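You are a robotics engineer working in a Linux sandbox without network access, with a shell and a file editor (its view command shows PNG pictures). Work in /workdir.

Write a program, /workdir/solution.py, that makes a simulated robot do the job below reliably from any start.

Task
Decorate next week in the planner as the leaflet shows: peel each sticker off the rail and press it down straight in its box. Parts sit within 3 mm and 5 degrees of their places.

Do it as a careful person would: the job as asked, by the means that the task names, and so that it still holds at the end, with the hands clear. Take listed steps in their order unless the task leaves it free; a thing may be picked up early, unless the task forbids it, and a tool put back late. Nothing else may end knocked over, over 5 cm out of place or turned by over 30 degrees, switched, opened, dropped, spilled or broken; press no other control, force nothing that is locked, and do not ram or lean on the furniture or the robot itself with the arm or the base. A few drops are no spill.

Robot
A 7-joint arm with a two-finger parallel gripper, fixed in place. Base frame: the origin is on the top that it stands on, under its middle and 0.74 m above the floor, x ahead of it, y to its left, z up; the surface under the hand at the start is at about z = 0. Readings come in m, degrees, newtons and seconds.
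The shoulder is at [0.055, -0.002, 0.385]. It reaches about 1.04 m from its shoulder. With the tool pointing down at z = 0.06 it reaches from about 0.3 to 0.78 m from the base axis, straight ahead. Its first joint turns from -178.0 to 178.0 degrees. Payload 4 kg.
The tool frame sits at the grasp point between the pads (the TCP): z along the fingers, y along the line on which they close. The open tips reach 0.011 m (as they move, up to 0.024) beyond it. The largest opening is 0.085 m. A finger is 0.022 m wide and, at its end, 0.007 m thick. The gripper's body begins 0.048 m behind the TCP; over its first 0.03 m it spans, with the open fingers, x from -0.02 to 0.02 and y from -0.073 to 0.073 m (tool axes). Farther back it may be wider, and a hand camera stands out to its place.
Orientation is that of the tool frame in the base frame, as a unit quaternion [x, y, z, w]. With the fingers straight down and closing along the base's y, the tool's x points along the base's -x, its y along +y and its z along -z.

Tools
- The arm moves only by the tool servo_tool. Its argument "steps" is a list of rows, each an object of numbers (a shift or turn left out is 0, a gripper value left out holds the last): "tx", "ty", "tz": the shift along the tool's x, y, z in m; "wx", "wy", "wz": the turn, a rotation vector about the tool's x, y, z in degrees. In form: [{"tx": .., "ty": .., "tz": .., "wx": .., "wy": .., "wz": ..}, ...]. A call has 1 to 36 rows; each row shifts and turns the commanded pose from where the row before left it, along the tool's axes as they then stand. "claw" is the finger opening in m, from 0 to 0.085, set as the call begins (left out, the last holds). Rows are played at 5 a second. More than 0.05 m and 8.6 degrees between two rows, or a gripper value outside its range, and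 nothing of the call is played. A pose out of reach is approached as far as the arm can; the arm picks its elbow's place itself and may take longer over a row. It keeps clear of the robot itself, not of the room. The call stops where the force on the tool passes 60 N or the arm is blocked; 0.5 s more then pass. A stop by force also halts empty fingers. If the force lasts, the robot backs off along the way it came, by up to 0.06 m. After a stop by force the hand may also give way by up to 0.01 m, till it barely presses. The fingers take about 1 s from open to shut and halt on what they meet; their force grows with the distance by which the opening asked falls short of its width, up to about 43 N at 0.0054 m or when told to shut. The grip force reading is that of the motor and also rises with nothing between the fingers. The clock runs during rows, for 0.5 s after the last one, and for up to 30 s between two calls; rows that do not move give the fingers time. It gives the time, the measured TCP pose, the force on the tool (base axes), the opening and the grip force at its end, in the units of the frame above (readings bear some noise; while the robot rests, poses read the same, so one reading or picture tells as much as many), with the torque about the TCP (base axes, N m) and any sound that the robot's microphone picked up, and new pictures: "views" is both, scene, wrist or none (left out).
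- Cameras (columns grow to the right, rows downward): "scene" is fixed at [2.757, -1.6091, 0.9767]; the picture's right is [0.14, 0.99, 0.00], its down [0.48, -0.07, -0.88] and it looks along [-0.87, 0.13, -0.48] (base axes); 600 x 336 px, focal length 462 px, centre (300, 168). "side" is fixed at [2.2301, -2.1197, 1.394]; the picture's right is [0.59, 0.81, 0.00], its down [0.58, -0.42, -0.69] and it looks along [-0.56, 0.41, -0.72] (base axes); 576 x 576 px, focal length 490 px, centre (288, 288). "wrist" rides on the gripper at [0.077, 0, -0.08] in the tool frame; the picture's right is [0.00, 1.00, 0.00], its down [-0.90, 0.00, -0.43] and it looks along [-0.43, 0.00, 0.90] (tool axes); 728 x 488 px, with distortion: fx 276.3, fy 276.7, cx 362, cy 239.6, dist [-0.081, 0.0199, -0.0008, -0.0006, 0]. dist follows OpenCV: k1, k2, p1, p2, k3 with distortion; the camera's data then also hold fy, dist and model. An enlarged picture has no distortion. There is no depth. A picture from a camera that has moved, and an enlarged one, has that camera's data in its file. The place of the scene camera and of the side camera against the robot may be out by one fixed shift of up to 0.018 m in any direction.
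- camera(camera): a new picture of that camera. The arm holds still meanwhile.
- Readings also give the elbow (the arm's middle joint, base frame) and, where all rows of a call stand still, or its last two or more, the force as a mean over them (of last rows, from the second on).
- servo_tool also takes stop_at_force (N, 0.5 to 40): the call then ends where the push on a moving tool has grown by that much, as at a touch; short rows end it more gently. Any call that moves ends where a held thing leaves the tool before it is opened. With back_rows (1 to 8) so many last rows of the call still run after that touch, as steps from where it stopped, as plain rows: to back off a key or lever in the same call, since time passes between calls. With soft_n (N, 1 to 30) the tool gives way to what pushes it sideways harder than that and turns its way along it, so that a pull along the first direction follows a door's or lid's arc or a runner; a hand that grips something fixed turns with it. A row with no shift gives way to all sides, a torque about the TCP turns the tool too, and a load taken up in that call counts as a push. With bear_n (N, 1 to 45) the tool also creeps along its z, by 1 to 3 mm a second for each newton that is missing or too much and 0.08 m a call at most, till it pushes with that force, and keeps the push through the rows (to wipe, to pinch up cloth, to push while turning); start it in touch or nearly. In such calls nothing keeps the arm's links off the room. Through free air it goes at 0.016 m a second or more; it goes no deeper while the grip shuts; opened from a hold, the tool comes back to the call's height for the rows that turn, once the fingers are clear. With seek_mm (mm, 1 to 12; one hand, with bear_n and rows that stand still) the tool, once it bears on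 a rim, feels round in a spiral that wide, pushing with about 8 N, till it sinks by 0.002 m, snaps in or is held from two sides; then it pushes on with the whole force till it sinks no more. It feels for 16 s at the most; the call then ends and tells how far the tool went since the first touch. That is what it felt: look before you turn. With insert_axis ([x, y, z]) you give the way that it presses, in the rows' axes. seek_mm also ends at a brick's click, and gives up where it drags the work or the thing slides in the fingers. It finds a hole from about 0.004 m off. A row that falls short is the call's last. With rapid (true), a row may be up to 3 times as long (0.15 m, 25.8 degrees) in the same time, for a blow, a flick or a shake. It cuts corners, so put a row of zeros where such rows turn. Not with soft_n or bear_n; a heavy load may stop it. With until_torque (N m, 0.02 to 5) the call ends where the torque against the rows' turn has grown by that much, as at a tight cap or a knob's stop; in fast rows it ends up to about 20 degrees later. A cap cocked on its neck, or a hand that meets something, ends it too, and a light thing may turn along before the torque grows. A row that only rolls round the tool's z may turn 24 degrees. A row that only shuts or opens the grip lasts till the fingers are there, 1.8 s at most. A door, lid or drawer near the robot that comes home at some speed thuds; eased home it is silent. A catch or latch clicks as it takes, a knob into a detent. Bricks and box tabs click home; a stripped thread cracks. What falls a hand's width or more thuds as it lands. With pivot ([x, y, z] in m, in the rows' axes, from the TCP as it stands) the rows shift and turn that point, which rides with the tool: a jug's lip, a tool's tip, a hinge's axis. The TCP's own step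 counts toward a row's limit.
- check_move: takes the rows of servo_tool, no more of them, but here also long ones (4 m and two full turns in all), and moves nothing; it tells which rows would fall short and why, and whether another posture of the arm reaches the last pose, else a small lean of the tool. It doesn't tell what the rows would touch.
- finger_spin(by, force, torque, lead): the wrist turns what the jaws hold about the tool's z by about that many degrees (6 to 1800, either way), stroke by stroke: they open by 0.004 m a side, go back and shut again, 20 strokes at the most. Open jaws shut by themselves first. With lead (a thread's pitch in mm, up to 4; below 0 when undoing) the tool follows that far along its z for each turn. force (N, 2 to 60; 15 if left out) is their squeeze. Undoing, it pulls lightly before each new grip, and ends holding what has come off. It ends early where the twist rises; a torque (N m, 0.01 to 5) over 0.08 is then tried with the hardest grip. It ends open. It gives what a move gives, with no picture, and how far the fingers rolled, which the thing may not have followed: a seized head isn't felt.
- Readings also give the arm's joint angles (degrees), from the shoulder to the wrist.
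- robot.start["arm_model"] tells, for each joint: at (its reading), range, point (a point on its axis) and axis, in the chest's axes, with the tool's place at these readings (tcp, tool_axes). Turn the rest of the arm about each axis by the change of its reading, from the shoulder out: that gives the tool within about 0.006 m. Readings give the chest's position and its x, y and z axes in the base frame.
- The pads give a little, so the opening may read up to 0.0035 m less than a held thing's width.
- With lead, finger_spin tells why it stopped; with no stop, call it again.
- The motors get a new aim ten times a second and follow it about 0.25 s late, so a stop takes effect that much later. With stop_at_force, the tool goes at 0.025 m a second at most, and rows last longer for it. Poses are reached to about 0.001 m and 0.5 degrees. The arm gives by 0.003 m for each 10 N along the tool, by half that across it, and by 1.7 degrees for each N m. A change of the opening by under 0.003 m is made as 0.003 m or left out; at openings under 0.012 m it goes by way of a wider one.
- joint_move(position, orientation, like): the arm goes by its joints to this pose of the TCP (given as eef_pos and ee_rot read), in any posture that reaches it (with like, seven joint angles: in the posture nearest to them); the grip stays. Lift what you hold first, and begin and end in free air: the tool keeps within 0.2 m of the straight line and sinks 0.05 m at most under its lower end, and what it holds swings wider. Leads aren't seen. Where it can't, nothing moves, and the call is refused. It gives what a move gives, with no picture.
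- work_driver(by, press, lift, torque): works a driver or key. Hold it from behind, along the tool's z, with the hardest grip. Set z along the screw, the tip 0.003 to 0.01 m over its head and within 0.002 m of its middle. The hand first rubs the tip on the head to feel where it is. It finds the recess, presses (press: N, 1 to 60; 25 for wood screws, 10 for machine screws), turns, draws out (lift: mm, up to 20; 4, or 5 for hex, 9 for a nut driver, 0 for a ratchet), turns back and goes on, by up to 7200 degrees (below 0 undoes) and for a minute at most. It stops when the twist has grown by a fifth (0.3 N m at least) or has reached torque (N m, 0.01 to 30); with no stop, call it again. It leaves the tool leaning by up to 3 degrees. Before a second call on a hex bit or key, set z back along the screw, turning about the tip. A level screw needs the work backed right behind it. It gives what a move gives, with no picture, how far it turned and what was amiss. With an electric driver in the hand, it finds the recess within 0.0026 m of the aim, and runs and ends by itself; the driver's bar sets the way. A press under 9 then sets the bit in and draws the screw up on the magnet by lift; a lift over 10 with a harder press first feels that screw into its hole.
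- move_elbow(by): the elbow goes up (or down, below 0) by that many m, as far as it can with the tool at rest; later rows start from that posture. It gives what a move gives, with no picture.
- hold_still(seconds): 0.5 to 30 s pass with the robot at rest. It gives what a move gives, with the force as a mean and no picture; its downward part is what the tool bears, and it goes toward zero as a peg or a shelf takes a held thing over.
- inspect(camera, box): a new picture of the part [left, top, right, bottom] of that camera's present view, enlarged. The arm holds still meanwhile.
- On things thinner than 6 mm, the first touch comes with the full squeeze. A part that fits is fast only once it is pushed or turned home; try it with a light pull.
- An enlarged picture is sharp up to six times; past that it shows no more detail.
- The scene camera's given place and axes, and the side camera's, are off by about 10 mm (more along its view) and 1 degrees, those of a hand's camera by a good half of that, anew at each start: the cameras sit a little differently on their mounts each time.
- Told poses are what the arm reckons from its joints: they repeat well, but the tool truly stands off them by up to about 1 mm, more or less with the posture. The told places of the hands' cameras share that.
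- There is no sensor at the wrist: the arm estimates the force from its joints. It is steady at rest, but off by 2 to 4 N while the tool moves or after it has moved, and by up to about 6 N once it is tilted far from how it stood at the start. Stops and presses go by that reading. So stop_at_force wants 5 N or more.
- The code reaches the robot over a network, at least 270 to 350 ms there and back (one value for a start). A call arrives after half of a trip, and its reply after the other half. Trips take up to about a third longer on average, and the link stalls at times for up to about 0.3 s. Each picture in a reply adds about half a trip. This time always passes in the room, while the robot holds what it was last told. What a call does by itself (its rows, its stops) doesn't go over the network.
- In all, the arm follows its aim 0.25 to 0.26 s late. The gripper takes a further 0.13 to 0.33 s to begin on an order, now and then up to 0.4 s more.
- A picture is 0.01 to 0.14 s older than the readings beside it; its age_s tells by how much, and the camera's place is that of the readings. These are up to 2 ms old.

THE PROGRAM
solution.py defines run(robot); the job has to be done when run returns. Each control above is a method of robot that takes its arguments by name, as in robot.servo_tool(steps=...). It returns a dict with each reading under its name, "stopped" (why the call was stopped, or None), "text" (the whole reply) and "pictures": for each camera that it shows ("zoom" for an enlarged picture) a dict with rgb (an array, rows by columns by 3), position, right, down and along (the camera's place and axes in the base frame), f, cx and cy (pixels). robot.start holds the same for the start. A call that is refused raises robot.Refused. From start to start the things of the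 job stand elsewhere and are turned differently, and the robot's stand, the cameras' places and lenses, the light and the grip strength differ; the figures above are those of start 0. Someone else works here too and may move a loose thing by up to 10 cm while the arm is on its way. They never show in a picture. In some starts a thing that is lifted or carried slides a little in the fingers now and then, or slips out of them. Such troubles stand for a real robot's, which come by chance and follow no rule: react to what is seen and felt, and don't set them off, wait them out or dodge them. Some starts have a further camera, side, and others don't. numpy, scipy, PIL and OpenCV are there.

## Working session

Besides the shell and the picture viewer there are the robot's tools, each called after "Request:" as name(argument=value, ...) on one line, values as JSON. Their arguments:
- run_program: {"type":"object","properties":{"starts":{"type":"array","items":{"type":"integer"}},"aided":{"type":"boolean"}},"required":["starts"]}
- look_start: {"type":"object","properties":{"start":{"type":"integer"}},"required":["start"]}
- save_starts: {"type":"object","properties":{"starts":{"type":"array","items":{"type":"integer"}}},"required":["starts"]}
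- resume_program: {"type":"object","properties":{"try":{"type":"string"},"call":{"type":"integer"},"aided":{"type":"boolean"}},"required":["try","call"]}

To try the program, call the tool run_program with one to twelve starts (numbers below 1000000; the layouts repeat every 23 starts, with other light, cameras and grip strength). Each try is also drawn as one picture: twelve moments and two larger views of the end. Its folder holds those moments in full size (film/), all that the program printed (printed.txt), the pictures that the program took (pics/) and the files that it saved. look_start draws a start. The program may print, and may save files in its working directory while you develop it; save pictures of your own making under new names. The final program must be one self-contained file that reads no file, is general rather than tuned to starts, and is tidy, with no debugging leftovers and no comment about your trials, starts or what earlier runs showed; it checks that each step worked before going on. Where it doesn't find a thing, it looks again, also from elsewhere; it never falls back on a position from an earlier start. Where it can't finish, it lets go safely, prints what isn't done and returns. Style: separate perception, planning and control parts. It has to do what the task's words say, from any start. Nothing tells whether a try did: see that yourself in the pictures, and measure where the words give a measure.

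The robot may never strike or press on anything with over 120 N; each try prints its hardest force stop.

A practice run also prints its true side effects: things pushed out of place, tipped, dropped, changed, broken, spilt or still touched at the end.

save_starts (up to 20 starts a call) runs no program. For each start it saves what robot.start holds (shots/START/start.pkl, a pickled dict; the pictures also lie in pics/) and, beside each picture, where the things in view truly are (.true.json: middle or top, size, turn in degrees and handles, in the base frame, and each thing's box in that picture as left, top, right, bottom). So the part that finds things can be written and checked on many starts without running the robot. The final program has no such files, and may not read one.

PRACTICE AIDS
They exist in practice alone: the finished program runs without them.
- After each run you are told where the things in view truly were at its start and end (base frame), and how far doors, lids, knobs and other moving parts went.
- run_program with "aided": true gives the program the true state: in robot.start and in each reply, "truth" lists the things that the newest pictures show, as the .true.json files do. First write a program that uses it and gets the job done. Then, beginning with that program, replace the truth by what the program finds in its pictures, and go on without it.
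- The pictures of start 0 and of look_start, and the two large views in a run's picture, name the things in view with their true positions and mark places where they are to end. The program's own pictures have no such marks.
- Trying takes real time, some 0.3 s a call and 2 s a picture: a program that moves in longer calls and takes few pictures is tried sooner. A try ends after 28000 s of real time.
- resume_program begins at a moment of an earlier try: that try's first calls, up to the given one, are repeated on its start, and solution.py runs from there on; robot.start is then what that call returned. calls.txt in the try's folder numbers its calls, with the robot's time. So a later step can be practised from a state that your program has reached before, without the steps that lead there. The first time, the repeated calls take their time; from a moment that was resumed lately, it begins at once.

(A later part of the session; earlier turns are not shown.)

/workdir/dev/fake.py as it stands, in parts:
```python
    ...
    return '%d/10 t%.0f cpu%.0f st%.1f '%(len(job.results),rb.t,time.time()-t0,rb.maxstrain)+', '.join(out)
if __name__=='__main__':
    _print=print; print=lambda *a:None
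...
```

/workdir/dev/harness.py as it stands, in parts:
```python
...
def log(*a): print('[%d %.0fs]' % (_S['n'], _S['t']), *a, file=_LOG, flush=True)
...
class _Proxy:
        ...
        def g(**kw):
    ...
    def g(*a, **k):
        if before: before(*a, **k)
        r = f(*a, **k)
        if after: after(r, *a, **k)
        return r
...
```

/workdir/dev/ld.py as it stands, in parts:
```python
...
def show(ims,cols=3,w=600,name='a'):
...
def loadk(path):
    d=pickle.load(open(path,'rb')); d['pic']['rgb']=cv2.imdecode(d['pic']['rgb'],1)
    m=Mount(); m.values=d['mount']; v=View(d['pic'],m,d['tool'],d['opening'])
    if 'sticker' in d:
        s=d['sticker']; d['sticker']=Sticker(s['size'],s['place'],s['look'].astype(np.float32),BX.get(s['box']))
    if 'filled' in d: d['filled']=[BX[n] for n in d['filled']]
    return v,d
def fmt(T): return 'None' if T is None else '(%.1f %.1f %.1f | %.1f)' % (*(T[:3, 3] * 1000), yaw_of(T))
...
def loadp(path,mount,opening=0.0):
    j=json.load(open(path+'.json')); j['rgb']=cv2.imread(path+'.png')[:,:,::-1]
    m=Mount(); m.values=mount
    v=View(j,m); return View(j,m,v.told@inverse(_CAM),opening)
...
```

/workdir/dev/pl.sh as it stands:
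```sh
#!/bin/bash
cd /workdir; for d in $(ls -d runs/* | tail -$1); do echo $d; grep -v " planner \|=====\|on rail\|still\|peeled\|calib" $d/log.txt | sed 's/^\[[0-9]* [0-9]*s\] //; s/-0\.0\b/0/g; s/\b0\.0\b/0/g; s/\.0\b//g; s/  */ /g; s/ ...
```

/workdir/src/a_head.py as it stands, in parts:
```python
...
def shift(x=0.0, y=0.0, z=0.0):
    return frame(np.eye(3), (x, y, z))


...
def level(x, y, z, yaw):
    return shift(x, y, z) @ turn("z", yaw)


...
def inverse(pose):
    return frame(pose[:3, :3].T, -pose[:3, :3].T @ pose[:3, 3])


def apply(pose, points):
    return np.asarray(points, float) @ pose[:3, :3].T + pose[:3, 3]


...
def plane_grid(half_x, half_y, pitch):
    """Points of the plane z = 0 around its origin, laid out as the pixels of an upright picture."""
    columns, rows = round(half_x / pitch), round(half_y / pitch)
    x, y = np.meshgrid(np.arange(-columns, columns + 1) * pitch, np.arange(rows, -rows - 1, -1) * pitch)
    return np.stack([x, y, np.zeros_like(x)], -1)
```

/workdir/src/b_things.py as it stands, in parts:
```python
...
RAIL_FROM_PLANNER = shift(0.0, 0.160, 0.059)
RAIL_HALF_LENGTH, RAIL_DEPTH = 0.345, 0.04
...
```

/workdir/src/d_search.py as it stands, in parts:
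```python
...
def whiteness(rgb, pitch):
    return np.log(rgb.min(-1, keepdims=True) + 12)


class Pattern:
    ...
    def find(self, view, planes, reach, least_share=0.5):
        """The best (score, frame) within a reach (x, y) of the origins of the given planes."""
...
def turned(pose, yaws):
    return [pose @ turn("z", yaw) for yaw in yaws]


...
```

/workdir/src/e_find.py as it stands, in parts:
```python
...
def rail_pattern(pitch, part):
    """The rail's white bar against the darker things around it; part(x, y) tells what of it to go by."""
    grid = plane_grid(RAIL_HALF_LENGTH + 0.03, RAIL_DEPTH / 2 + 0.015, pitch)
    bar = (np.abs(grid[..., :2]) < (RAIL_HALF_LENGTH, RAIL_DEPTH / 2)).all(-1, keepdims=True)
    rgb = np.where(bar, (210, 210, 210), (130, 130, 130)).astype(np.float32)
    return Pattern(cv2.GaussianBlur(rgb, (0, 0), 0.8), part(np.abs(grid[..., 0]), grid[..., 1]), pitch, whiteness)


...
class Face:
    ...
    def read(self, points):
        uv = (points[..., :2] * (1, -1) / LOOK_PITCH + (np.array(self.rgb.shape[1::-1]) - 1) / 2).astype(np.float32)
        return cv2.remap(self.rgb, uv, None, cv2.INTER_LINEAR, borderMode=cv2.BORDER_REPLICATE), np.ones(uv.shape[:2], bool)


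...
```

Request:
run_program(starts=[25,64,71,87,26,32,27,43,34,38,45,36], aided=true)

```text
start 25: the program ran to its end; ended at 67 s after 33 calls; force stops 0; side effects: none; picture: runs/044_start25/film.png
truly, at the start (base frame, m): blue dotted sticker middle [-0.006, 0.294, 0.079], turned 45.0 degrees; yellow sunflower sticker middle [0.038, 0.337, 0.079], turned 45.0 degrees; purple garland sticker middle [0.096, 0.394, 0.079], turned 45.0 degrees; green gingham sticker middle [0.152, 0.452, 0.079], turned 45.0 degrees; black night-flower sticker middle [0.196, 0.495, 0.079], turned 45.0 degrees; teal checklist sticker middle [0.239, 0.538, 0.079], turned 45.0 degrees; red pinstripe sticker middle [0.282, 0.582, 0.079], turned 45.0 degrees; orange striped sticker middle [0.34, 0.638, 0.079], turned 45.0 degrees; pink paw-print sticker middle [0.397, 0.696, 0.079], turned 45.0 degrees; brown leopard sticker middle [0.44, 0.74, 0.079], turned 45.0 degrees; layout leaflet middle [0.068, 0.656, 0.133], turned 44.0 degrees
truly, at the end (base frame, m): blue dotted sticker middle [-0.006, 0.294, 0.079], turned 45.0 degrees; yellow sunflower sticker middle [0.038, 0.337, 0.079], turned 45.0 degrees; purple garland sticker middle [0.096, 0.394, 0.079], turned 45.0 degrees; green gingham sticker middle [0.152, 0.452, 0.079], turned 45.0 degrees; black night-flower sticker middle [0.196, 0.495, 0.079], turned 45.0 degrees; teal checklist sticker middle [0.239, 0.538, 0.079], turned 45.0 degrees; red pinstripe sticker middle [0.282, 0.582, 0.079], turned 45.0 degrees; orange striped sticker middle [0.34, 0.638, 0.079], turned 45.0 degrees; pink paw-print sticker middle [0.397, 0.696, 0.079], turned 45.0 degrees; brown leopard sticker middle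 [0.44, 0.74, 0.079], turned 45.0 degrees; sticker board middle [0.304, 0.431, 0.04], turned 45.0 degrees; open weekly planner middle [0.334, 0.402, 0.024], turned 45.0 degrees
Stopped: the planner and the rail are not found

start 64: the program ran to its end; ended at 62 s after 28 calls; force stops 0; side effects: none; picture: runs/044_start64/film.png
truly, at the start (base frame, m): yellow sunflower sticker middle [0.038, 0.337, 0.079], turned 45.0 degrees; purple garland sticker middle [0.096, 0.394, 0.079], turned 45.0 degrees; green gingham sticker middle [0.152, 0.452, 0.079], turned 45.0 degrees; black night-flower sticker middle [0.196, 0.495, 0.079], turned 45.0 degrees; teal checklist sticker middle [0.239, 0.538, 0.079], turned 45.0 degrees; red pinstripe sticker middle [0.282, 0.581, 0.079], turned 45.0 degrees; orange striped sticker middle [0.34, 0.638, 0.079], turned 45.0 degrees; pink paw-print sticker middle [0.397, 0.696, 0.079], turned 45.0 degrees; brown leopard sticker middle [0.44, 0.74, 0.079], turned 45.0 degrees; open weekly planner middle [0.334, 0.402, 0.024], turned 45.0 degrees; sticker board middle [0.304, 0.431, 0.04], turned 45.0 degrees; layout leaflet middle [0.105, 0.652, 0.133], turned 48.0 degrees
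truly, at the end (base frame, m): blue dotted sticker middle [-0.006, 0.294, 0.079], turned 45.0 degrees; yellow sunflower sticker middle [0.038, 0.337, 0.079], turned 45.0 degrees; purple garland sticker middle [0.096, 0.394, 0.079], turned 45.0 degrees; green gingham sticker middle [0.152, 0.452, 0.079], turned 45.0 degrees; black night-flower sticker middle [0.196, 0.495, 0.079], turned 45.0 degrees; teal checklist sticker middle [0.239, 0.538, 0.079], turned 45.0 degrees; red pinstripe sticker middle [0.282, 0.581, 0.079], turned 45.0 degrees; orange striped sticker middle [0.34, 0.638, 0.079], turned 45.0 degrees; pink paw-print sticker middle [0.397, 0.696, 0.079], turned 45.0 degrees; brown leopard sticker middle [0.44, 0.74, 0.079], turned 45.0 degrees; sticker board middle [0.304, 0.431, 0.04], turned 45.0 degrees; open weekly planner middle [0.334, 0.402, 0.024], turned 45.0 degrees; layout leaflet middle [0.105, 0.652, 0.133], turned 48.0 degrees

start 71: the program ran to its end; ended at 71 s after 34 calls; force stops 0; side effects: none; picture: runs/044_start71/film.png
truly, at the start (base frame, m): purple garland sticker middle [0.096, 0.394, 0.079], turned 45.0 degrees; green gingham sticker middle [0.152, 0.452, 0.079], turned 45.0 degrees; black night-flower sticker middle [0.196, 0.495, 0.079], turned 45.0 degrees; teal checklist sticker middle [0.239, 0.538, 0.079], turned 45.0 degrees; red pinstripe sticker middle [0.282, 0.582, 0.079], turned 45.0 degrees; orange striped sticker middle [0.34, 0.638, 0.079], turned 45.0 degrees; pink paw-print sticker middle [0.397, 0.696, 0.079], turned 45.0 degrees; brown leopard sticker middle [0.44, 0.74, 0.079], turned 45.0 degrees; open weekly planner middle [0.334, 0.402, 0.024], turned 45.0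 degrees; sticker board middle [0.304, 0.431, 0.04], turned 45.0 degrees
truly, at the end (base frame, m): blue dotted sticker middle [-0.006, 0.294, 0.079], turned 45.0 degrees; yellow sunflower sticker middle [0.038, 0.337, 0.079], turned 45.0 degrees; purple garland sticker middle [0.096, 0.394, 0.079], turned 45.0 degrees; green gingham sticker middle [0.152, 0.452, 0.079], turned 45.0 degrees; black night-flower sticker middle [0.196, 0.495, 0.079], turned 45.0 degrees; teal checklist sticker middle [0.239, 0.538, 0.079], turned 45.0 degrees; red pinstripe sticker middle [0.282, 0.582, 0.079], turned 45.0 degrees; orange striped sticker middle [0.34, 0.638, 0.079], turned 45.0 degrees; pink paw-print sticker middle [0.397, 0.696, 0.079], turned 45.0 degrees; brown leopard sticker middle [0.44, 0.74, 0.079], turned 45.0 degrees; sticker board middle [0.304, 0.431, 0.04], turned 45.0 degrees; open weekly planner middle [0.334, 0.402, 0.024], turned 45.0 degrees
Stopped: the planner and the rail are not found

start 87: the program ran to its end; ended at 71 s after 31 calls; force stops 0; side effects: none; picture: runs/044_start87/film.png
truly, at the start (base frame, m): blue dotted sticker middle [-0.006, 0.294, 0.079], turned 45.0 degrees; yellow sunflower sticker middle [0.038, 0.337, 0.079], turned 45.0 degrees; purple garland sticker middle [0.096, 0.394, 0.079], turned 45.0 degrees; green gingham sticker middle [0.152, 0.452, 0.079], turned 45.0 degrees; black night-flower sticker middle [0.196, 0.495, 0.079], turned 45.0 degrees; teal checklist sticker middle [0.239, 0.538, 0.079], turned 45.0 degrees; red pinstripe sticker middle [0.282, 0.581, 0.079], turned 45.0 degrees; orange striped sticker middle [0.34, 0.638, 0.079], turned 45.0 degrees; pink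 paw-print sticker middle [0.397, 0.696, 0.079], turned 45.0 degrees; brown leopard sticker middle [0.44, 0.74, 0.079], turned 45.0 degrees; open weekly planner middle [0.334, 0.402, 0.024], turned 45.0 degrees; sticker board middle [0.304, 0.431, 0.04], turned 45.0 degrees; layout leaflet middle [0.105, 0.652, 0.133], turned 48.0 degrees
truly, at the end (base frame, m): blue dotted sticker middle [-0.006, 0.294, 0.079], turned 45.0 degrees; yellow sunflower sticker middle [0.038, 0.337, 0.079], turned 45.0 degrees; purple garland sticker middle [0.096, 0.394, 0.079], turned 45.0 degrees; green gingham sticker middle [0.152, 0.452, 0.079], turned 45.0 degrees; black night-flower sticker middle [0.196, 0.495, 0.079], turned 45.0 degrees; teal checklist sticker middle [0.239, 0.538, 0.079], turned 45.0 degrees; red pinstripe sticker middle [0.282, 0.581, 0.079], turned 45.0 degrees; orange striped sticker middle [0.34, 0.638, 0.079], turned 45.0 degrees; pink paw-print sticker middle [0.397, 0.696, 0.079], turned 45.0 degrees; brown leopard sticker middle [0.44, 0.74, 0.079], turned 45.0 degrees; sticker board middle [0.304, 0.431, 0.04], turned 45.0 degrees; open weekly planner middle [0.334, 0.402, 0.024], turned 45.0 degrees; layout leaflet middle [0.105, 0.652, 0.133], turned 48.0 degrees

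start 26: the program ran to its end; ended at 60 s after 25 calls; force stops 0; side effects: none; picture: runs/044_start26/film.png
truly, at the start (base frame, m): blue dotted sticker middle [0.846, 0.238, 0.079], turned -180.0 degrees; yellow sunflower sticker middle [0.785, 0.238, 0.079], turned -180.0 degrees; purple garland sticker middle [0.704, 0.239, 0.079], turned -180.0 degrees; green gingham sticker middle [0.623, 0.238, 0.079], turned -180.0 degrees; black night-flower sticker middle [0.562, 0.238, 0.079], turned -180.0 degrees; teal checklist sticker middle [0.501, 0.238, 0.079], turned -180.0 degrees; red pinstripe sticker middle [0.44, 0.238, 0.079], turned -180.0 degrees; orange striped sticker middle [0.358, 0.239, 0.079], turned -180.0 degrees; pink paw-print sticker middle [0.277, 0.238, 0.079], turned -180.0 degrees; brown leopard sticker middle [0.216, 0.238, 0.079], turned -180.0 degrees; layout leaflet middle [0.479, 0.057, 0.133], turned 175.0 degrees; sticker board middle [0.53, 0.36, 0.04], turned -180.0 degrees; open weekly planner middle [0.53, 0.402, 0.024], turned -180.0 degrees
truly, at the end (base frame, m): blue dotted sticker middle [0.846, 0.238, 0.079], turned -180.0 degrees; yellow sunflower sticker middle [0.785, 0.238, 0.079], turned -180.0 degrees; purple garland sticker middle [0.704, 0.239, 0.079], turned -180.0 degrees; green gingham sticker middle [0.623, 0.238, 0.079], turned -180.0 degrees; black night-flower sticker middle [0.562, 0.238, 0.079], turned -180.0 degrees; teal checklist sticker middle [0.501, 0.238, 0.079], turned -180.0 degrees; red pinstripe sticker middle [0.44, 0.238, 0.079], turned -180.0 degrees; orange striped sticker middle [0.358, 0.239, 0.079], turned -180.0 degrees; pink paw-print sticker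 middle [0.277, 0.238, 0.079], turned -180.0 degrees; brown leopard sticker middle [0.216, 0.238, 0.079], turned -180.0 degrees; layout leaflet middle [0.479, 0.057, 0.133], turned 175.0 degrees; sticker board middle [0.53, 0.36, 0.04], turned -180.0 degrees; open weekly planner middle [0.53, 0.402, 0.024], turned -180.0 degrees

start 32: the program ran to its end; ended at 60 s after 25 calls; force stops 0; side effects: none; picture: runs/044_start32/film.png
truly, at the start (base frame, m): blue dotted sticker middle [0.846, 0.238, 0.079], turned -180.0 degrees; yellow sunflower sticker middle [0.785, 0.238, 0.079], turned -180.0 degrees; purple garland sticker middle [0.704, 0.239, 0.079], turned -180.0 degrees; green gingham sticker middle [0.623, 0.238, 0.079], turned -180.0 degrees; black night-flower sticker middle [0.562, 0.238, 0.079], turned -180.0 degrees; teal checklist sticker middle [0.501, 0.238, 0.079], turned -180.0 degrees; red pinstripe sticker middle [0.44, 0.238, 0.079], turned -180.0 degrees; orange striped sticker middle [0.358, 0.239, 0.079], turned -180.0 degrees; pink paw-print sticker middle [0.277, 0.238, 0.079], turned -180.0 degrees; brown leopard sticker middle [0.216, 0.238, 0.079], turned -180.0 degrees; layout leaflet middle [0.647, 0.052, 0.133], turned 176.0 degrees; sticker board middle [0.53, 0.36, 0.04], turned -180.0 degrees; open weekly planner middle [0.53, 0.402, 0.024], turned -180.0 degrees
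truly, at the end (base frame, m): blue dotted sticker middle [0.846, 0.238, 0.079], turned -180.0 degrees; yellow sunflower sticker middle [0.785, 0.238, 0.079], turned -180.0 degrees; purple garland sticker middle [0.704, 0.239, 0.079], turned -180.0 degrees; green gingham sticker middle [0.623, 0.238, 0.079], turned -180.0 degrees; black night-flower sticker middle [0.562, 0.238, 0.079], turned -180.0 degrees; teal checklist sticker middle [0.501, 0.238, 0.079], turned -180.0 degrees; red pinstripe sticker middle [0.44, 0.238, 0.079], turned -180.0 degrees; orange striped sticker middle [0.358, 0.239, 0.079], turned -180.0 degrees; pink paw-print sticker middle [0.277, 0.238, 0.079], turned -180.0 degrees; brown leopard sticker middle [0.216, 0.238, 0.079], turned -180.0 degrees; sticker board middle [0.53, 0.36, 0.04], turned -180.0 degrees; open weekly planner middle [0.53, 0.402, 0.024], turned -180.0 degrees; layout leaflet middle [0.647, 0.052, 0.133], turned 176.0 degrees

start 27: the program ran to its end; ended at 61 s after 26 calls; force stops 0; side effects: none; picture: runs/044_start27/film.png
truly, at the start (base frame, m): blue dotted sticker middle [0.348, 0.011, 0.079], turned 45.0 degrees; yellow sunflower sticker middle [0.391, 0.054, 0.079], turned 45.0 degrees; purple garland sticker middle [0.449, 0.111, 0.079], turned 45.0 degrees; green gingham sticker middle [0.506, 0.169, 0.079], turned 45.0 degrees; black night-flower sticker middle [0.549, 0.212, 0.079], turned 45.0 degrees; teal checklist sticker middle [0.592, 0.256, 0.079], turned 45.0 degrees; red pinstripe sticker middle [0.635, 0.299, 0.079], turned 45.0 degrees; orange striped sticker middle [0.694, 0.355, 0.079], turned 45.0 degrees; pink paw-print sticker middle [0.75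, 0.414, 0.079], turned 45.0 degrees; brown leopard sticker middle [0.793, 0.457, 0.079], turned 45.0 degrees; layout leaflet middle [0.392, 0.42, 0.133], turned 31.0 degrees
truly, at the end (base frame, m): purple garland sticker middle [0.449, 0.111, 0.079], turned 45.0 degrees; green gingham sticker middle [0.506, 0.169, 0.079], turned 45.0 degrees; black night-flower sticker middle [0.549, 0.212, 0.079], turned 45.0 degrees; teal checklist sticker middle [0.592, 0.256, 0.079], turned 45.0 degrees; red pinstripe sticker middle [0.635, 0.299, 0.079], turned 45.0 degrees; orange striped sticker middle [0.694, 0.355, 0.079], turned 45.0 degrees; pink paw-print sticker middle [0.75, 0.414, 0.079], turned 45.0 degrees; brown leopard sticker middle [0.793, 0.457, 0.079], turned 45.0 degrees; sticker board middle [0.658, 0.149, 0.04], turned 45.0 degrees; open weekly planner middle [0.687, 0.119, 0.024], turned 45.0 degrees; layout leaflet middle [0.392, 0.42, 0.133], turned 31.0 degrees

start 43: the program ran to its end; ended at 140 s after 57 calls; force stops 0; side effects: none; picture: runs/044_start43/film.png
truly, at the start (base frame, m): blue dotted sticker middle [0.204, -0.188, 0.079], turned 0.0 degrees; yellow sunflower sticker middle [0.265, -0.188, 0.079], turned 0.0 degrees; purple garland sticker middle [0.346, -0.19, 0.079], turned 0.0 degrees; green gingham sticker middle [0.427, -0.188, 0.079], turned 0.0 degrees; black night-flower sticker middle [0.488, -0.188, 0.079], turned 0.0 degrees; teal checklist sticker middle [0.549, -0.188, 0.079], turned 0.0 degrees; red pinstripe sticker middle [0.61, -0.188, 0.079], turned 0.0 degrees; orange striped sticker middle [0.692, -0.19, 0.079], turned 0.0 degrees; pink paw-print sticker middle [0.773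, -0.188, 0.079], turned 0.0 degrees; brown leopard sticker middle [0.834, -0.188, 0.079], turned 0.0 degrees; layout leaflet middle [0.612, 0.029, 0.133], turned 12.0 degrees
truly, at the end (base frame, m): blue dotted sticker middle [0.204, -0.188, 0.079], turned 0.0 degrees; yellow sunflower sticker middle [0.265, -0.188, 0.079], turned 0.0 degrees; purple garland sticker middle [0.346, -0.19, 0.079], turned 0.0 degrees; green gingham sticker middle [0.427, -0.188, 0.079], turned 0.0 degrees; black night-flower sticker middle [0.488, -0.188, 0.079], turned 0.0 degrees; teal checklist sticker middle [0.549, -0.188, 0.079], turned 0.0 degrees; red pinstripe sticker middle [0.61, -0.188, 0.079], turned 0.0 degrees; orange striped sticker middle [0.692, -0.19, 0.079], turned 0.0 degrees; pink paw-print sticker middle [0.773, -0.188, 0.079], turned 0.0 degrees; brown leopard sticker middle [0.834, -0.188, 0.079], turned 0.0 degrees; sticker board middle [0.52, -0.31, 0.04], turned 0.0 degrees; open weekly planner middle [0.52, -0.352, 0.024], turned 0.0 degrees; layout leaflet middle [0.612, 0.029, 0.133], turned 12.0 degrees

start 34: the program ran to its end; ended at 103 s after 40 calls; force stops 0; side effects: none; picture: runs/044_start34/film.png
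truly, at the start (base frame, m): blue dotted sticker middle [0.154, -0.238, 0.079], turned 0.0 degrees; yellow sunflower sticker middle [0.215, -0.238, 0.079], turned 0.0 degrees; purple garland sticker middle [0.296, -0.24, 0.079], turned 0.0 degrees; green gingham sticker middle [0.377, -0.238, 0.079], turned 0.0 degrees; black night-flower sticker middle [0.438, -0.238, 0.079], turned 0.0 degrees; teal checklist sticker middle [0.499, -0.238, 0.079], turned 0.0 degrees; red pinstripe sticker middle [0.56, -0.238, 0.079], turned 0.0 degrees; orange striped sticker middle [0.642, -0.24, 0.079], turned 0.0 degrees; pink paw-print sticker middle [0.723, -0.238, 0.079], turned 0.0 degrees; brown leopard sticker middle [0.784, -0.238, 0.079], turned 0.0 degrees; layout leaflet middle [0.455, 0.023, 0.133], turned -15.0 degrees; sticker board middle [0.47, -0.36, 0.04], turned 0.0 degrees
truly, at the end (base frame, m): blue dotted sticker middle [0.154, -0.238, 0.079], turned 0.0 degrees; yellow sunflower sticker middle [0.215, -0.238, 0.079], turned 0.0 degrees; purple garland sticker middle [0.296, -0.24, 0.079], turned 0.0 degrees; green gingham sticker middle [0.377, -0.238, 0.079], turned 0.0 degrees; black night-flower sticker middle [0.438, -0.238, 0.079], turned 0.0 degrees; teal checklist sticker middle [0.499, -0.238, 0.079], turned 0.0 degrees; red pinstripe sticker middle [0.56, -0.238, 0.079], turned 0.0 degrees; orange striped sticker middle [0.642, -0.24, 0.079], turned 0.0 degrees; pink paw-print sticker middle [0.723, -0.238, 0.079], turned 0.0 degrees; brown leopard sticker middle [0.784, -0.238, 0.079], turned 0.0 degrees; sticker board middle [0.47, -0.36, 0.04], turned 0.0 degrees; open weekly planner middle [0.47, -0.402, 0.024], turned 0.0 degrees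; layout leaflet middle [0.455, 0.023, 0.133], turned -15.0 degrees

start 38: the program ran to its end; ended at 59 s after 25 calls; force stops 0; side effects: none; picture: runs/044_start38/film.png
truly, at the start (base frame, m): blue dotted sticker middle [0.846, 0.238, 0.079], turned -180.0 degrees; yellow sunflower sticker middle [0.785, 0.238, 0.079], turned -180.0 degrees; purple garland sticker middle [0.704, 0.239, 0.079], turned -180.0 degrees; green gingham sticker middle [0.623, 0.238, 0.079], turned -180.0 degrees; black night-flower sticker middle [0.562, 0.238, 0.079], turned -180.0 degrees; teal checklist sticker middle [0.501, 0.238, 0.079], turned -180.0 degrees; red pinstripe sticker middle [0.44, 0.238, 0.079], turned -180.0 degrees; orange striped sticker middle [0.358, 0.239, 0.079], turned -180.0 degrees; pink paw-print sticker middle [0.277, 0.238, 0.079], turned -180.0 degrees; brown leopard sticker middle [0.216, 0.238, 0.079], turned -180.0 degrees; sticker board middle [0.53, 0.36, 0.04], turned -180.0 degrees; open weekly planner middle [0.53, 0.402, 0.024], turned -180.0 degrees; layout leaflet middle [0.654, -0.028, 0.133], turned 165.0 degrees
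truly, at the end (base frame, m): blue dotted sticker middle [0.846, 0.238, 0.079], turned -180.0 degrees; yellow sunflower sticker middle [0.785, 0.238, 0.079], turned -180.0 degrees; purple garland sticker middle [0.704, 0.239, 0.079], turned -180.0 degrees; green gingham sticker middle [0.623, 0.238, 0.079], turned -180.0 degrees; black night-flower sticker middle [0.562, 0.238, 0.079], turned -180.0 degrees; teal checklist sticker middle [0.501, 0.238, 0.079], turned -180.0 degrees; red pinstripe sticker middle [0.44, 0.238, 0.079], turned -180.0 degrees; orange striped sticker middle [0.358, 0.239, 0.079], turned -180.0 degrees; pink paw-print sticker middle [0.277, 0.238, 0.079], turned -180.0 degrees; brown leopard sticker middle [0.216, 0.238, 0.079], turned -180.0 degrees; sticker board middle [0.53, 0.36, 0.04], turned -180.0 degrees; open weekly planner middle [0.53, 0.402, 0.024], turned -180.0 degrees; layout leaflet middle [0.654, -0.028, 0.133], turned 165.0 degrees

start 45: the program ran to its end; ended at 57 s after 25 calls; force stops 0; side effects: none; picture: runs/044_start45/film.png
truly, at the start (base frame, m): blue dotted sticker middle [0.767, -0.43, 0.079], turned 135.0 degrees; yellow sunflower sticker middle [0.724, -0.386, 0.079], turned 135.0 degrees; purple garland sticker middle [0.667, -0.328, 0.079], turned 135.0 degrees; green gingham sticker middle [0.609, -0.272, 0.079], turned 135.0 degrees; black night-flower sticker middle [0.566, -0.228, 0.079], turned 135.0 degrees; teal checklist sticker middle [0.522, -0.185, 0.079], turned 135.0 degrees; red pinstripe sticker middle [0.479, -0.142, 0.079], turned 135.0 degrees; orange striped sticker middle [0.423, -0.084, 0.079], turned 135.0 degrees; pink paw-print sticker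 middle [0.364, -0.027, 0.079], turned 135.0 degrees; brown leopard sticker middle [0.321, 0.016, 0.079], turned 135.0 degrees; sticker board middle [0.629, -0.12, 0.04], turned 135.0 degrees; open weekly planner middle [0.659, -0.09, 0.024], turned 135.0 degrees; layout leaflet middle [0.449, -0.482, 0.133], turned 148.0 degrees
truly, at the end (base frame, m): yellow sunflower sticker middle [0.724, -0.386, 0.079], turned 135.0 degrees; purple garland sticker middle [0.667, -0.328, 0.079], turned 135.0 degrees; green gingham sticker middle [0.609, -0.272, 0.079], turned 135.0 degrees; black night-flower sticker middle [0.566, -0.228, 0.079], turned 135.0 degrees; teal checklist sticker middle [0.522, -0.185, 0.079], turned 135.0 degrees; red pinstripe sticker middle [0.479, -0.142, 0.079], turned 135.0 degrees; orange striped sticker middle [0.423, -0.084, 0.079], turned 135.0 degrees; pink paw-print sticker middle [0.364, -0.027, 0.079], turned 135.0 degrees; brown leopard sticker middle [0.321, 0.016, 0.079], turned 135.0 degrees; sticker board middle [0.629, -0.12, 0.04], turned 135.0 degrees; open weekly planner middle [0.659, -0.09, 0.024], turned 135.0 degrees; layout leaflet middle [0.449, -0.482, 0.133], turned 148.0 degrees

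start 36: the program ran to its end; ended at 84 s after 32 calls; force stops 0; side effects: none; picture: runs/044_start36/film.png
truly, at the start (base frame, m): blue dotted sticker middle [0.254, -0.188, 0.079], turned 0.0 degrees; yellow sunflower sticker middle [0.315, -0.188, 0.079], turned 0.0 degrees; purple garland sticker middle [0.396, -0.19, 0.079], turned 0.0 degrees; green gingham sticker middle [0.477, -0.188, 0.079], turned 0.0 degrees; black night-flower sticker middle [0.538, -0.188, 0.079], turned 0.0 degrees; teal checklist sticker middle [0.599, -0.188, 0.079], turned 0.0 degrees; red pinstripe sticker middle [0.66, -0.188, 0.079], turned 0.0 degrees; orange striped sticker middle [0.742, -0.19, 0.079], turned 0.0 degrees; pink paw-print sticker middle [0.823, -0.188, 0.079], turned 0.0 degrees; brown leopard sticker middle [0.884, -0.189, 0.079], turned 0.0 degrees; layout leaflet middle [0.489, 0.054, 0.133], turned 4.0 degrees; sticker board middle [0.57, -0.31, 0.04], turned 0.0 degrees; open weekly planner middle [0.57, -0.352, 0.024], turned 0.0 degrees
truly, at the end (base frame, m): blue dotted sticker middle [0.254, -0.188, 0.079], turned 0.0 degrees; yellow sunflower sticker middle [0.315, -0.188, 0.079], turned 0.0 degrees; purple garland sticker middle [0.396, -0.19, 0.079], turned 0.0 degrees; green gingham sticker middle [0.477, -0.188, 0.079], turned 0.0 degrees; black night-flower sticker middle [0.538, -0.188, 0.079], turned 0.0 degrees; teal checklist sticker middle [0.599, -0.188, 0.079], turned 0.0 degrees; red pinstripe sticker middle [0.66, -0.188, 0.079], turned 0.0 degrees; orange striped sticker middle [0.742, -0.19, 0.079], turned 0.0 degrees; pink paw-print sticker middle [0.823, -0.188, 0.079], turned 0.0 degrees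; brown leopard sticker middle [0.884, -0.189, 0.079], turned 0.0 degrees; sticker board middle [0.57, -0.31, 0.04], turned 0.0 degrees; layout leaflet middle [0.489, 0.054, 0.133], turned 4.0 degrees; open weekly planner middle [0.57, -0.352, 0.024], turned 0.0 degrees
```

```bash
cd /workdir; for s in 25 71 43 34; do echo == $s; grep -v "  planner (" runs/044_start$s/log.txt | sed 's/ true (.*//' | cut -c1-130 | head -34; done; for s in 64 87 26 32 27 38 45 36; do echo == $s $(grep -h "NO START\|rail at\|TROUBLE\|STOP\|leaflet\|read" runs/044_start$s/log.txt | sed 's/^\[[^]]*\]//; s/(.*)//' | tr '\n' ';'); done
```

```text
== 25
[1 2s] guess 0.80 (363.3 435.3 20.0 | 42.0)
[1 2s] guess 0.62 (345.7 388.0 20.0 | 48.0)
[1 2s] guess 0.87 (300.0 362.1 20.0 | 42.0)
[3 6s] guess 0.89 (314.3 413.8 20.0 | 48.0)
[3 6s] spot (321.7 402.9 27.2 | 45.0)
[15 29s] calib [ -0.37   0.82   8.63 -10.45  11.18   6.2 ] (332.6 401.3 20.9 | 44.9) misfit 0.3
[15 29s] calib [ -0.35   0.83   8.75 -10.43  10.92   6.33] (332.7 401.2 20.8 | 44.9) misfit 0.3
[18 36s] guess 0.88 (328.5 402.8 20.0 | 42.0)
[18 36s] spot (332.2 401.3 21.0 | 44.9)
[18 36s] rail at None 0.50
[20 39s] rail at None 0.46
[22 43s] guess 0.87 (330.4 408.5 20.0 | 48.0)
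[22 43s] spot (332.4 401.4 20.7 | 44.9)
[22 43s] rail at None -1.00
[24 48s] rail at None 0.46
[26 51s] guess 0.87 (325.2 403.8 20.0 | 42.0)
[26 51s] spot (332.6 401.3 21.1 | 44.9)
[26 51s] rail at None 0.55
[28 55s] rail at None 0.46
[30 60s] guess 0.86 (333.4 407.8 20.0 | 48.0)
[30 60s] spot (332.3 400.6 21.0 | 44.9)
[30 60s] rail at None -1.00
[32 63s] rail at None 0.54
[32 63s] TROUBLE the planner and the rail are not found
[33 67s] end real 105
== 71
[0 0s] NO START VIEWS
[3 4s] guess 0.74 (345.7 388.0 20.0 | 48.0)
[5 7s] guess 0.89 (344.8 405.0 20.0 | 48.0)
[5 7s] spot (340.6 401.0 18.1 | 45.5)
[16 30s] calib [ 0.69 -3.25 -3.84  4.51 -7.64  3.19] (335.0 402.9 20.6 | 45.2) misfit 0.7
[16 30s] calib [ 0.69 -3.24 -3.84  4.53 -7.66  3.22] (335.0 402.9 20.6 | 45.2) misfit 0.7
[19 37s] guess 0.90 (333.4 407.0 20.0 | 48.0)
[19 37s] spot (334.6 403.1 20.8 | 45.2)
[19 37s] rail at None 0.59
[21 41s] rail at None 0.48
[23 45s] guess 0.90 (332.3 410.6 20.0 | 48.0)
[23 45s] spot (334.7 403.1 21.0 | 45.2)
[23 45s] rail at None -1.00
[25 50s] rail at None 0.50
[27 54s] guess 0.88 (328.9 403.2 20.0 | 48.0)
[27 54s] spot (334.8 403.5 20.7 | 45.2)
[27 54s] rail at None 0.58
[29 58s] rail at None 0.45
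[31 63s] guess 0.88 (335.4 409.1 20.0 | 48.0)
[31 63s] spot (334.7 403.0 20.5 | 45.2)
[31 63s] rail at None -1.00
[33 67s] rail at None 0.49
[33 67s] TROUBLE the planner and the rail are not found
[34 70s] end real 126
== 43
[0 0s] NO START VIEWS
[3 6s] guess 0.83 (520.0 -348.0 20.0 | 0.0)
[5 10s] guess 0.94 (532.0 -348.0 20.0 | 0.0)
[5 10s] spot (527.4 -347.1 29.1 | 0.0)
[16 40s] calib [-2.92 -1.74  8.68 -2.59 -8.98 -3.81] (520.8 -352.3 20.8 | 0.0) misfit 0.4
[16 40s] calib [-2.92 -1.73  8.68 -2.54 -9.03 -3.72] (520.8 -352.3 20.8 | 0.0) misfit 0.4
[19 47s] guess 0.95 (520.8 -348.3 20.0 | 0.0)
[19 47s] spot (520.6 -351.8 20.8 | 0.0)
[19 47s] rail at None 0.38
[21 51s] rail at (1.0 0.0 0.0 | -0.0) 0.82
[27 68s] leaflet (97.2 192.3 46.4 | 12.0) 0.81
[27 68s] read 10
[31 82s] rail -316.9/2.8/0.6 -255.1/2.5/1.2 -174.7/1.8/0.0 -93.3/3.4/0.0 -32.2/3.5/0.3 29.0/3.0/0.3 88.9/3.0/-0.6 171.2/1.3/-0.3
[31 82s] assign ['blue', 'yellow', 'purple', 'green', 'black', 'teal', 'red', 'orange'] left ['TUE row 1', 'FRI row 1']
[33 87s] rail -174.7/1.3/0.0 -93.5/2.8/0.0 -32.2/2.8/0.6 28.7/2.8/0.3 88.0/2.7/0.3 171.0/1.3/0.0 312.8/3.0/-1.2
[33 87s] assign ['blue', 'yellow', 'purple', 'green', 'black', 'teal', 'red', 'orange', 'brown'] left ['FRI row 1']
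[35 91s] rail -317.0/2.5/0.3 -257.7/1.6/-2.7 -174.8/1.5/-0.6 -93.5/2.6/-0.3 -32.7/3.5/-0.3 28.7/3.3/0.3 88.5/2.6/0.6 171.4/1.1/0.9
[35 91s] assign ['blue', 'yellow', 'purple', 'green', 'black', 'teal', 'red', 'orange', 'brown'] left ['FRI row 1']
[37 95s] rail -32.1/2.7/1.2 28.5/2.3/-0.3 88.0/2.5/-0.3 171.0/1.0/0.0 313.2/2.5/-0.3
[37 95s] assign ['blue', 'yellow', 'purple', 'green', 'black', 'teal', 'red', 'orange', 'brown'] left ['FRI row 1']
[40 101s] rail -317.0/2.8/-0.6 -255.6/2.8/0.9 -174.5/1.8/0.6 -93.0/3.3/0.0 -32.0/3.3/0.0 29.4/3.4/0.9
[40 101s] assign ['blue', 'yellow', 'purple', 'green', 'black', 'teal', 'red', 'orange', 'brown'] left ['FRI row 1']
[42 106s] guess 0.96 (520.4 -348.2 20.0 | 0.0)
[42 106s] spot (520.4 -351.6 20.7 | -0.0)
[42 106s] rail at None -1.00
[44 110s] rail at (1.0 -1.0 0.0 | -0.0) 0.83
[48 118s] leaflet (96.6 195.9 46.4 | 12.0) 0.80
[48 118s] read 10
[50 123s] rail -317.0/3.3/0.9 -255.1/3.0/2.1 -174.5/2.3/0.0 -93.3/3.6/-0.6 -32.3/4.0/0.6 28.8/4.0/0.3 88.3/3.7/-0.6 171.2/2.1/0.6
[50 123s] assign ['blue', 'yellow', 'purple', 'green', 'black', 'teal', 'red', 'orange'] left ['TUE row 1', 'FRI row 1']
[52 128s] rail -174.7/2.0/0.0 -93.5/3.7/0.0 -32.3/3.7/0.6 28.7/3.7/0.0 88.2/3.3/0.0 171.0/2.2/0.3 312.7/3.7/-0.9
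[52 128s] assign ['blue', 'yellow', 'purple', 'green', 'black', 'teal', 'red', 'orange', 'brown'] left ['FRI row 1']
[54 132s] rail -317.0/3.7/0.3 -257.2/2.6/-1.8 -175.0/2.3/-0.3 -93.3/3.8/-0.6 -31.8/4.3/-0.9 28.1/4.2/0.9 87.8/3.3/0.6 170.8/2.5/-0
[54 132s] assign ['blue', 'yellow', 'purple', 'green', 'black', 'teal', 'red', 'orange', 'brown'] left ['FRI row 1']
== 34
[1 2s] guess 0.96 (496.0 -396.0 20.0 | 0.0)
[1 2s] guess 0.58 (1012.0 -456.0 20.0 | 0.0)
[1 2s] guess 0.95 (472.0 -408.0 20.0 | 0.0)
[4 8s] guess 0.94 (472.0 -396.0 20.0 | 0.0)
[4 8s] spot (467.9 -396.7 29.9 | 0.4)
[16 38s] calib [ 0.29  1.53 10.41  2.08  0.26 10.64] (469.3 -401.7 20.9 | -0.2) misfit 0.4
[16 38s] calib [ 0.27  1.52 10.41  2.05  0.45 10.32] (469.3 -401.7 20.9 | -0.2) misfit 0.4
[19 44s] guess 0.95 (469.4 -397.7 20.0 | 0.0)
[19 44s] spot (468.9 -401.4 20.8 | -0.2)
[19 44s] rail at None -1.00
[21 48s] rail at (1.0 0.0 0.0 | -0.0) 0.90
[27 64s] leaflet (-24.3 236.8 48.1 | -15.0) 0.82
[27 64s] read None
[29 69s] leaflet (-24.3 236.8 48.1 | -15.0) 0.85
[29 69s] read None
[31 73s] leaflet (-24.3 236.8 48.1 | -15.0) 0.85
[31 73s] read None
[33 78s] leaflet (-24.4 236.4 48.1 | -15.0) 0.73
[33 78s] read 10
[37 94s] rail -316.6/2.0/0.6 -255.5/1.6/0.9 -174.9/1.2/0.3 -93.5/2.5/-0.3 -32.3/3.0/0.0 29.0/2.5/0.6 88.1/2.5/0.0 171.7/1.2/0.0
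[37 94s] assign ['blue', 'yellow', 'purple', 'green', 'black', 'teal', 'red', 'orange'] left ['TUE row 1', 'FRI row 1']
[39 98s] rail -174.8/2.0/0.0 -93.3/3.3/1.2 -32.3/3.5/0.3 28.5/3.0/0.0 87.5/3.2/0.0 171.0/1.7/0.0 252.2/3.3/-0.3 312.8/3.3/-1.2
[39 98s] assign ['blue', 'yellow', 'purple', 'green', 'black', 'teal', 'red', 'orange', 'pink', 'brown'] left []
[40 102s] end real 152
== 64 NO START VIEWS; rail at 0.86; leaflet 0.78; read None; leaflet 0.79; read 10;
== 87 NO START VIEWS; rail at 0.87; leaflet 0.82; read None; leaflet 0.79; read 10;
== 26 rail at 0.79; leaflet 0.75; read 10;
== 32 rail at 0.79; leaflet 0.76; read 10;
== 27 rail at 0.90; leaflet 0.82; read 10;
== 38 rail at 0.78; leaflet 0.80; read 10;
== 45 rail at 0.90; leaflet 0.87; read 10;
== 36 NO START VIEWS; rail at 0.91; leaflet 0.85; read None; leaflet 0.84; read None; leaflet 0.75; read 10;
```

```bash
cd /workdir/dev; cat > t73.py <<'EOF'
exec(open('ld.py').read())
import re
def mount_of(run):
    l=[l for l in open(run+'/log.txt') if 'calib' in l][-1]
    return np.array(re.search(r'calib \[(.*?)\]',l)[1].split(),float)/1000, [float(x) for x in re.search(r'\((\S+) (\S+) (\S+) \| (\S+)\)',l).groups()]
def stages(view,guess):
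    st = [(0.004, lambda x, y: x >= 0, range(-20, 21), (0.13, 0.12), 0.6, 0.35),
              (0.001, lambda x, y: y > 0.011, np.arange(-2, 2.1, 0.2), (0.002, 0.012), 0.4, 0.6),
              (0.001, lambda x, y: (y > 0.011) & (x > RAIL_HALF_LENGTH - 0.03), [0], (0.08, 0.001), 0.8, 0.6)]
    middle = guess @ shift(0, RAIL_DEPTH / 2); out=[]
    for pitch, part, yaws, reach, least_share, least_score in st:
        score, middle = rail_pattern(pitch, part).find(view, turned(middle, yaws), reach, least_share)
        out.append('%.2f %s'%(score,fmt(inverse(guess@shift(0,0.02))@middle)))
    return out,middle
if __name__=='__main__':
  ims=[]
  for s in (25,71):
    run='/workdir/runs/044_start%d'%s; m,P=mount_of(run); g=level(P[0]/1000,P[1]/1000,P[2]/1000,P[3])@RAIL_FROM_PLANNER
    for f in sorted(glob.glob(run+'/pics/*wrist.png'))[-4:-2]:
        v=loadp(f[:-4],m,0.085); o,_=stages(v,g); print(s,f[-13:],o)
        im=v.read(apply(g@shift(0,0.02),plane_grid(0.40,0.05,0.0005)))[0]; ims+= [im, np.dstack([(whiteness(im,0)[...,0]-3.5)*125]*3)]
  show(ims,1,1400)
EOF
python3 t73.py
```

```text
25 034_wrist.png ['0.46 (-60.9 -5.7 0.0 | -6.0)', '0.55 (-59.0 -6.8 0.0 | -4.0)', '-1.00 (-59.0 -6.8 0.0 | -4.0)']
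25 036_wrist.png ['0.59 (108.0 0.0 0.0 | -0.0)', '0.77 (106.0 1.0 0.0 | -0.0)', '0.46 (26.0 0.0 0.0 | -0.0)']
71 034_wrist.png ['0.45 (-4.3 -3.7 0.0 | -4.0)', '0.66 (-2.3 -4.8 0.0 | -2.0)', '-1.00 (-2.3 -4.8 0.0 | -2.0)']
71 037_wrist.png ['0.55 (108.0 0.0 0.0 | -0.0)', '0.69 (106.0 1.0 0.0 | -0.0)', '0.44 (26.0 0.0 0.0 | -0.0)']
```

View /workdir/pics/a.png

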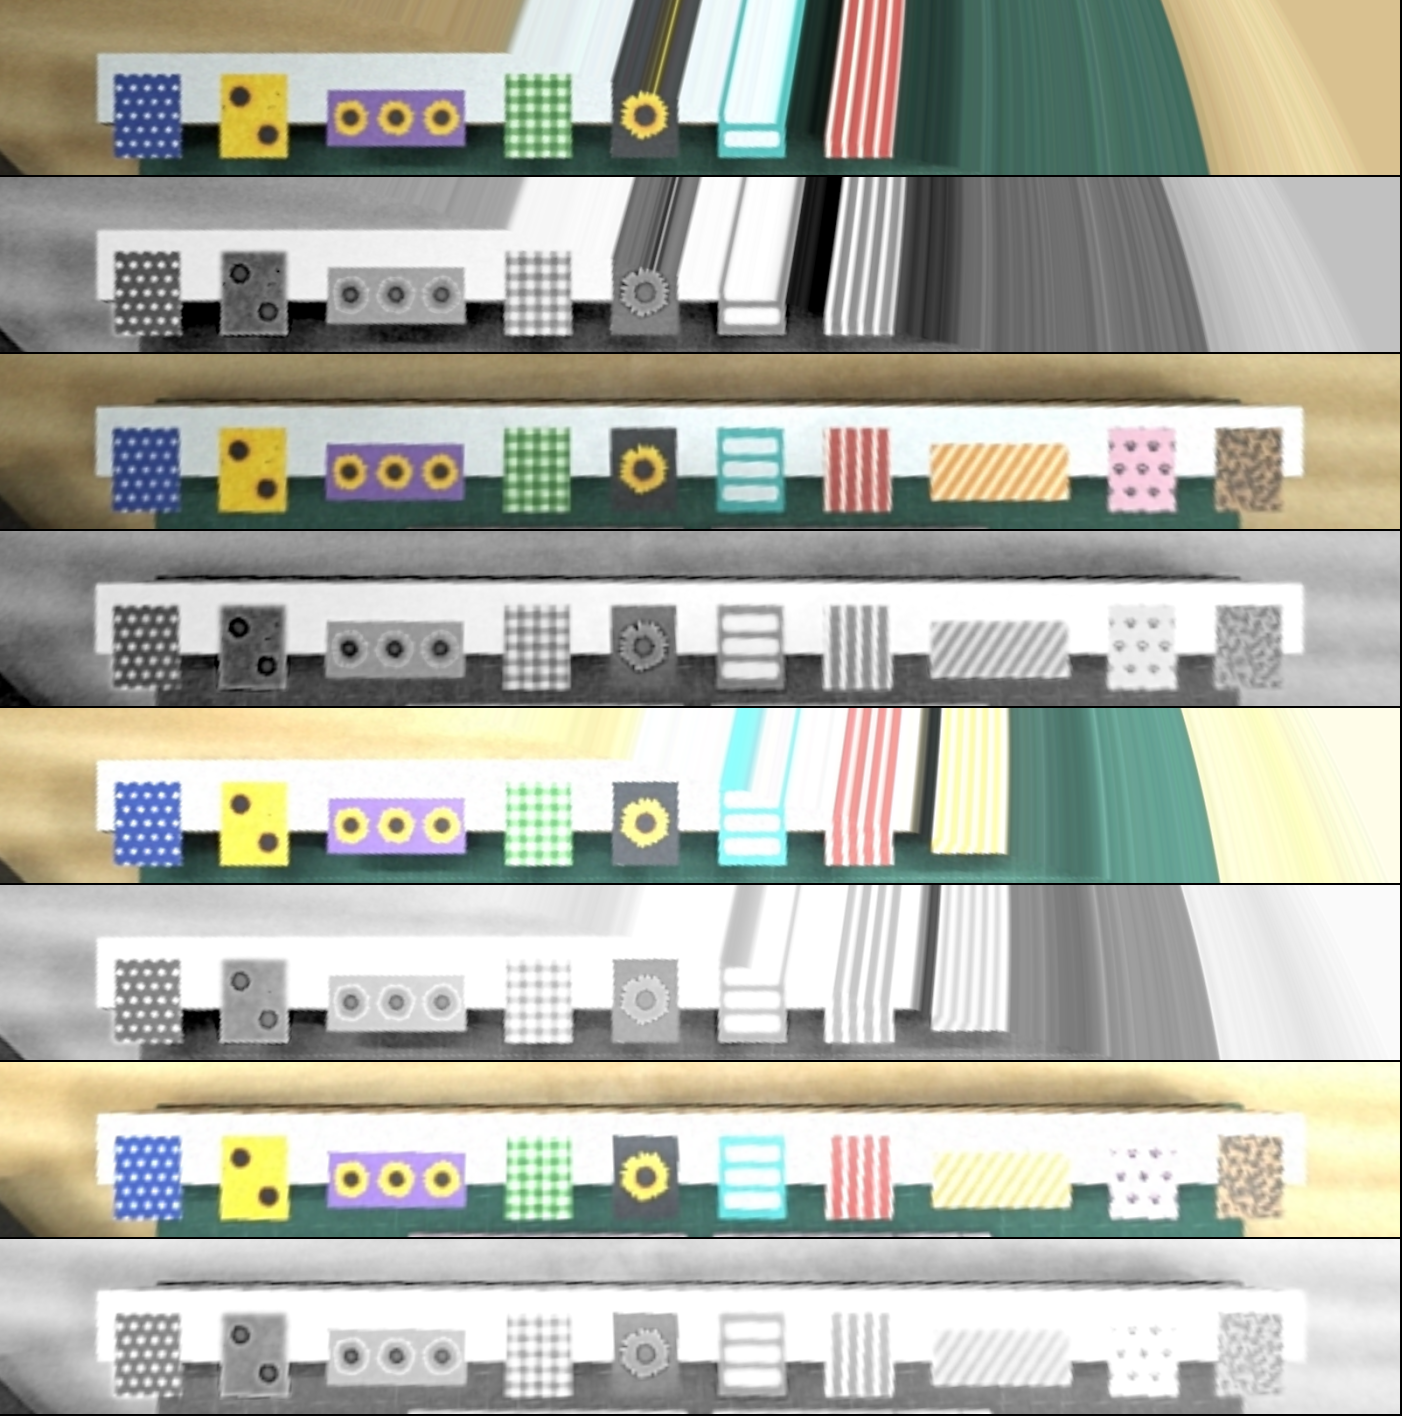

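```bash
cd /workdir/dev; cat > t74.py <<'EOF'
exec(open('ld.py').read())
ims=[]
for f in sorted(glob.glob('../runs/044_start43/*_rail.pkl'))[:2]+sorted(glob.glob('../runs/044_start43/*_leaflet.pkl'))[:1]+sorted(glob.glob('../runs/044_start34/*_leaflet.pkl'))[:3]:
    v,d=loadk(f); im=v.rgb.copy(); im[v.clear==0]=im[v.clear==0]*0.6+np.array([90,0,0]); ims.append(im)
show(ims,3,560)
EOF
python3 t74.py
```

```text
(no output)
```

Request:
save_starts(starts=[71,52,53,54,55,56,57,58,59,60,61,63,65,66,67,68,69,70,72,73])

```text
shots/71: start.pkl, pics/000_scene.true.json, pics/000_wrist.true.json, pics/000_side.true.json
shots/52: start.pkl, pics/000_scene.true.json, pics/000_wrist.true.json, pics/000_side.true.json
start 53: the simulator could not run this start; take another
shots/54: start.pkl, pics/000_scene.true.json, pics/000_wrist.true.json, pics/000_side.true.json
shots/55: start.pkl, pics/000_scene.true.json, pics/000_wrist.true.json, pics/000_side.true.json
shots/56: start.pkl, pics/000_scene.true.json, pics/000_wrist.true.json, pics/000_side.true.json
shots/57: start.pkl, pics/000_scene.true.json, pics/000_wrist.true.json, pics/000_side.true.json
shots/58: start.pkl, pics/000_scene.true.json, pics/000_wrist.true.json, pics/000_side.true.json
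shots/59: start.pkl, pics/000_scene.true.json, pics/000_wrist.true.json, pics/000_side.true.json
shots/60: start.pkl, pics/000_scene.true.json, pics/000_wrist.true.json, pics/000_side.true.json
shots/61: start.pkl, pics/000_scene.true.json, pics/000_wrist.true.json, pics/000_side.true.json
shots/63: start.pkl, pics/000_scene.true.json, pics/000_wrist.true.json, pics/000_side.true.json
shots/65: start.pkl, pics/000_scene.true.json, pics/000_wrist.true.json, pics/000_side.true.json
shots/66: start.pkl, pics/000_scene.true.json, pics/000_wrist.true.json, pics/000_side.true.json
shots/67: start.pkl, pics/000_scene.true.json, pics/000_wrist.true.json, pics/000_side.true.json
shots/68: start.pkl, pics/000_scene.true.json, pics/000_wrist.true.json, pics/000_side.true.json
start 69: the simulator could not run this start; take another
shots/70: start.pkl, pics/000_scene.true.json, pics/000_wrist.true.json, pics/000_side.true.json
shots/72: start.pkl, pics/000_scene.true.json, pics/000_wrist.true.json, pics/000_side.true.json
shots/73: start.pkl, pics/000_scene.true.json, pics/000_wrist.true.json, pics/000_side.true.json
```

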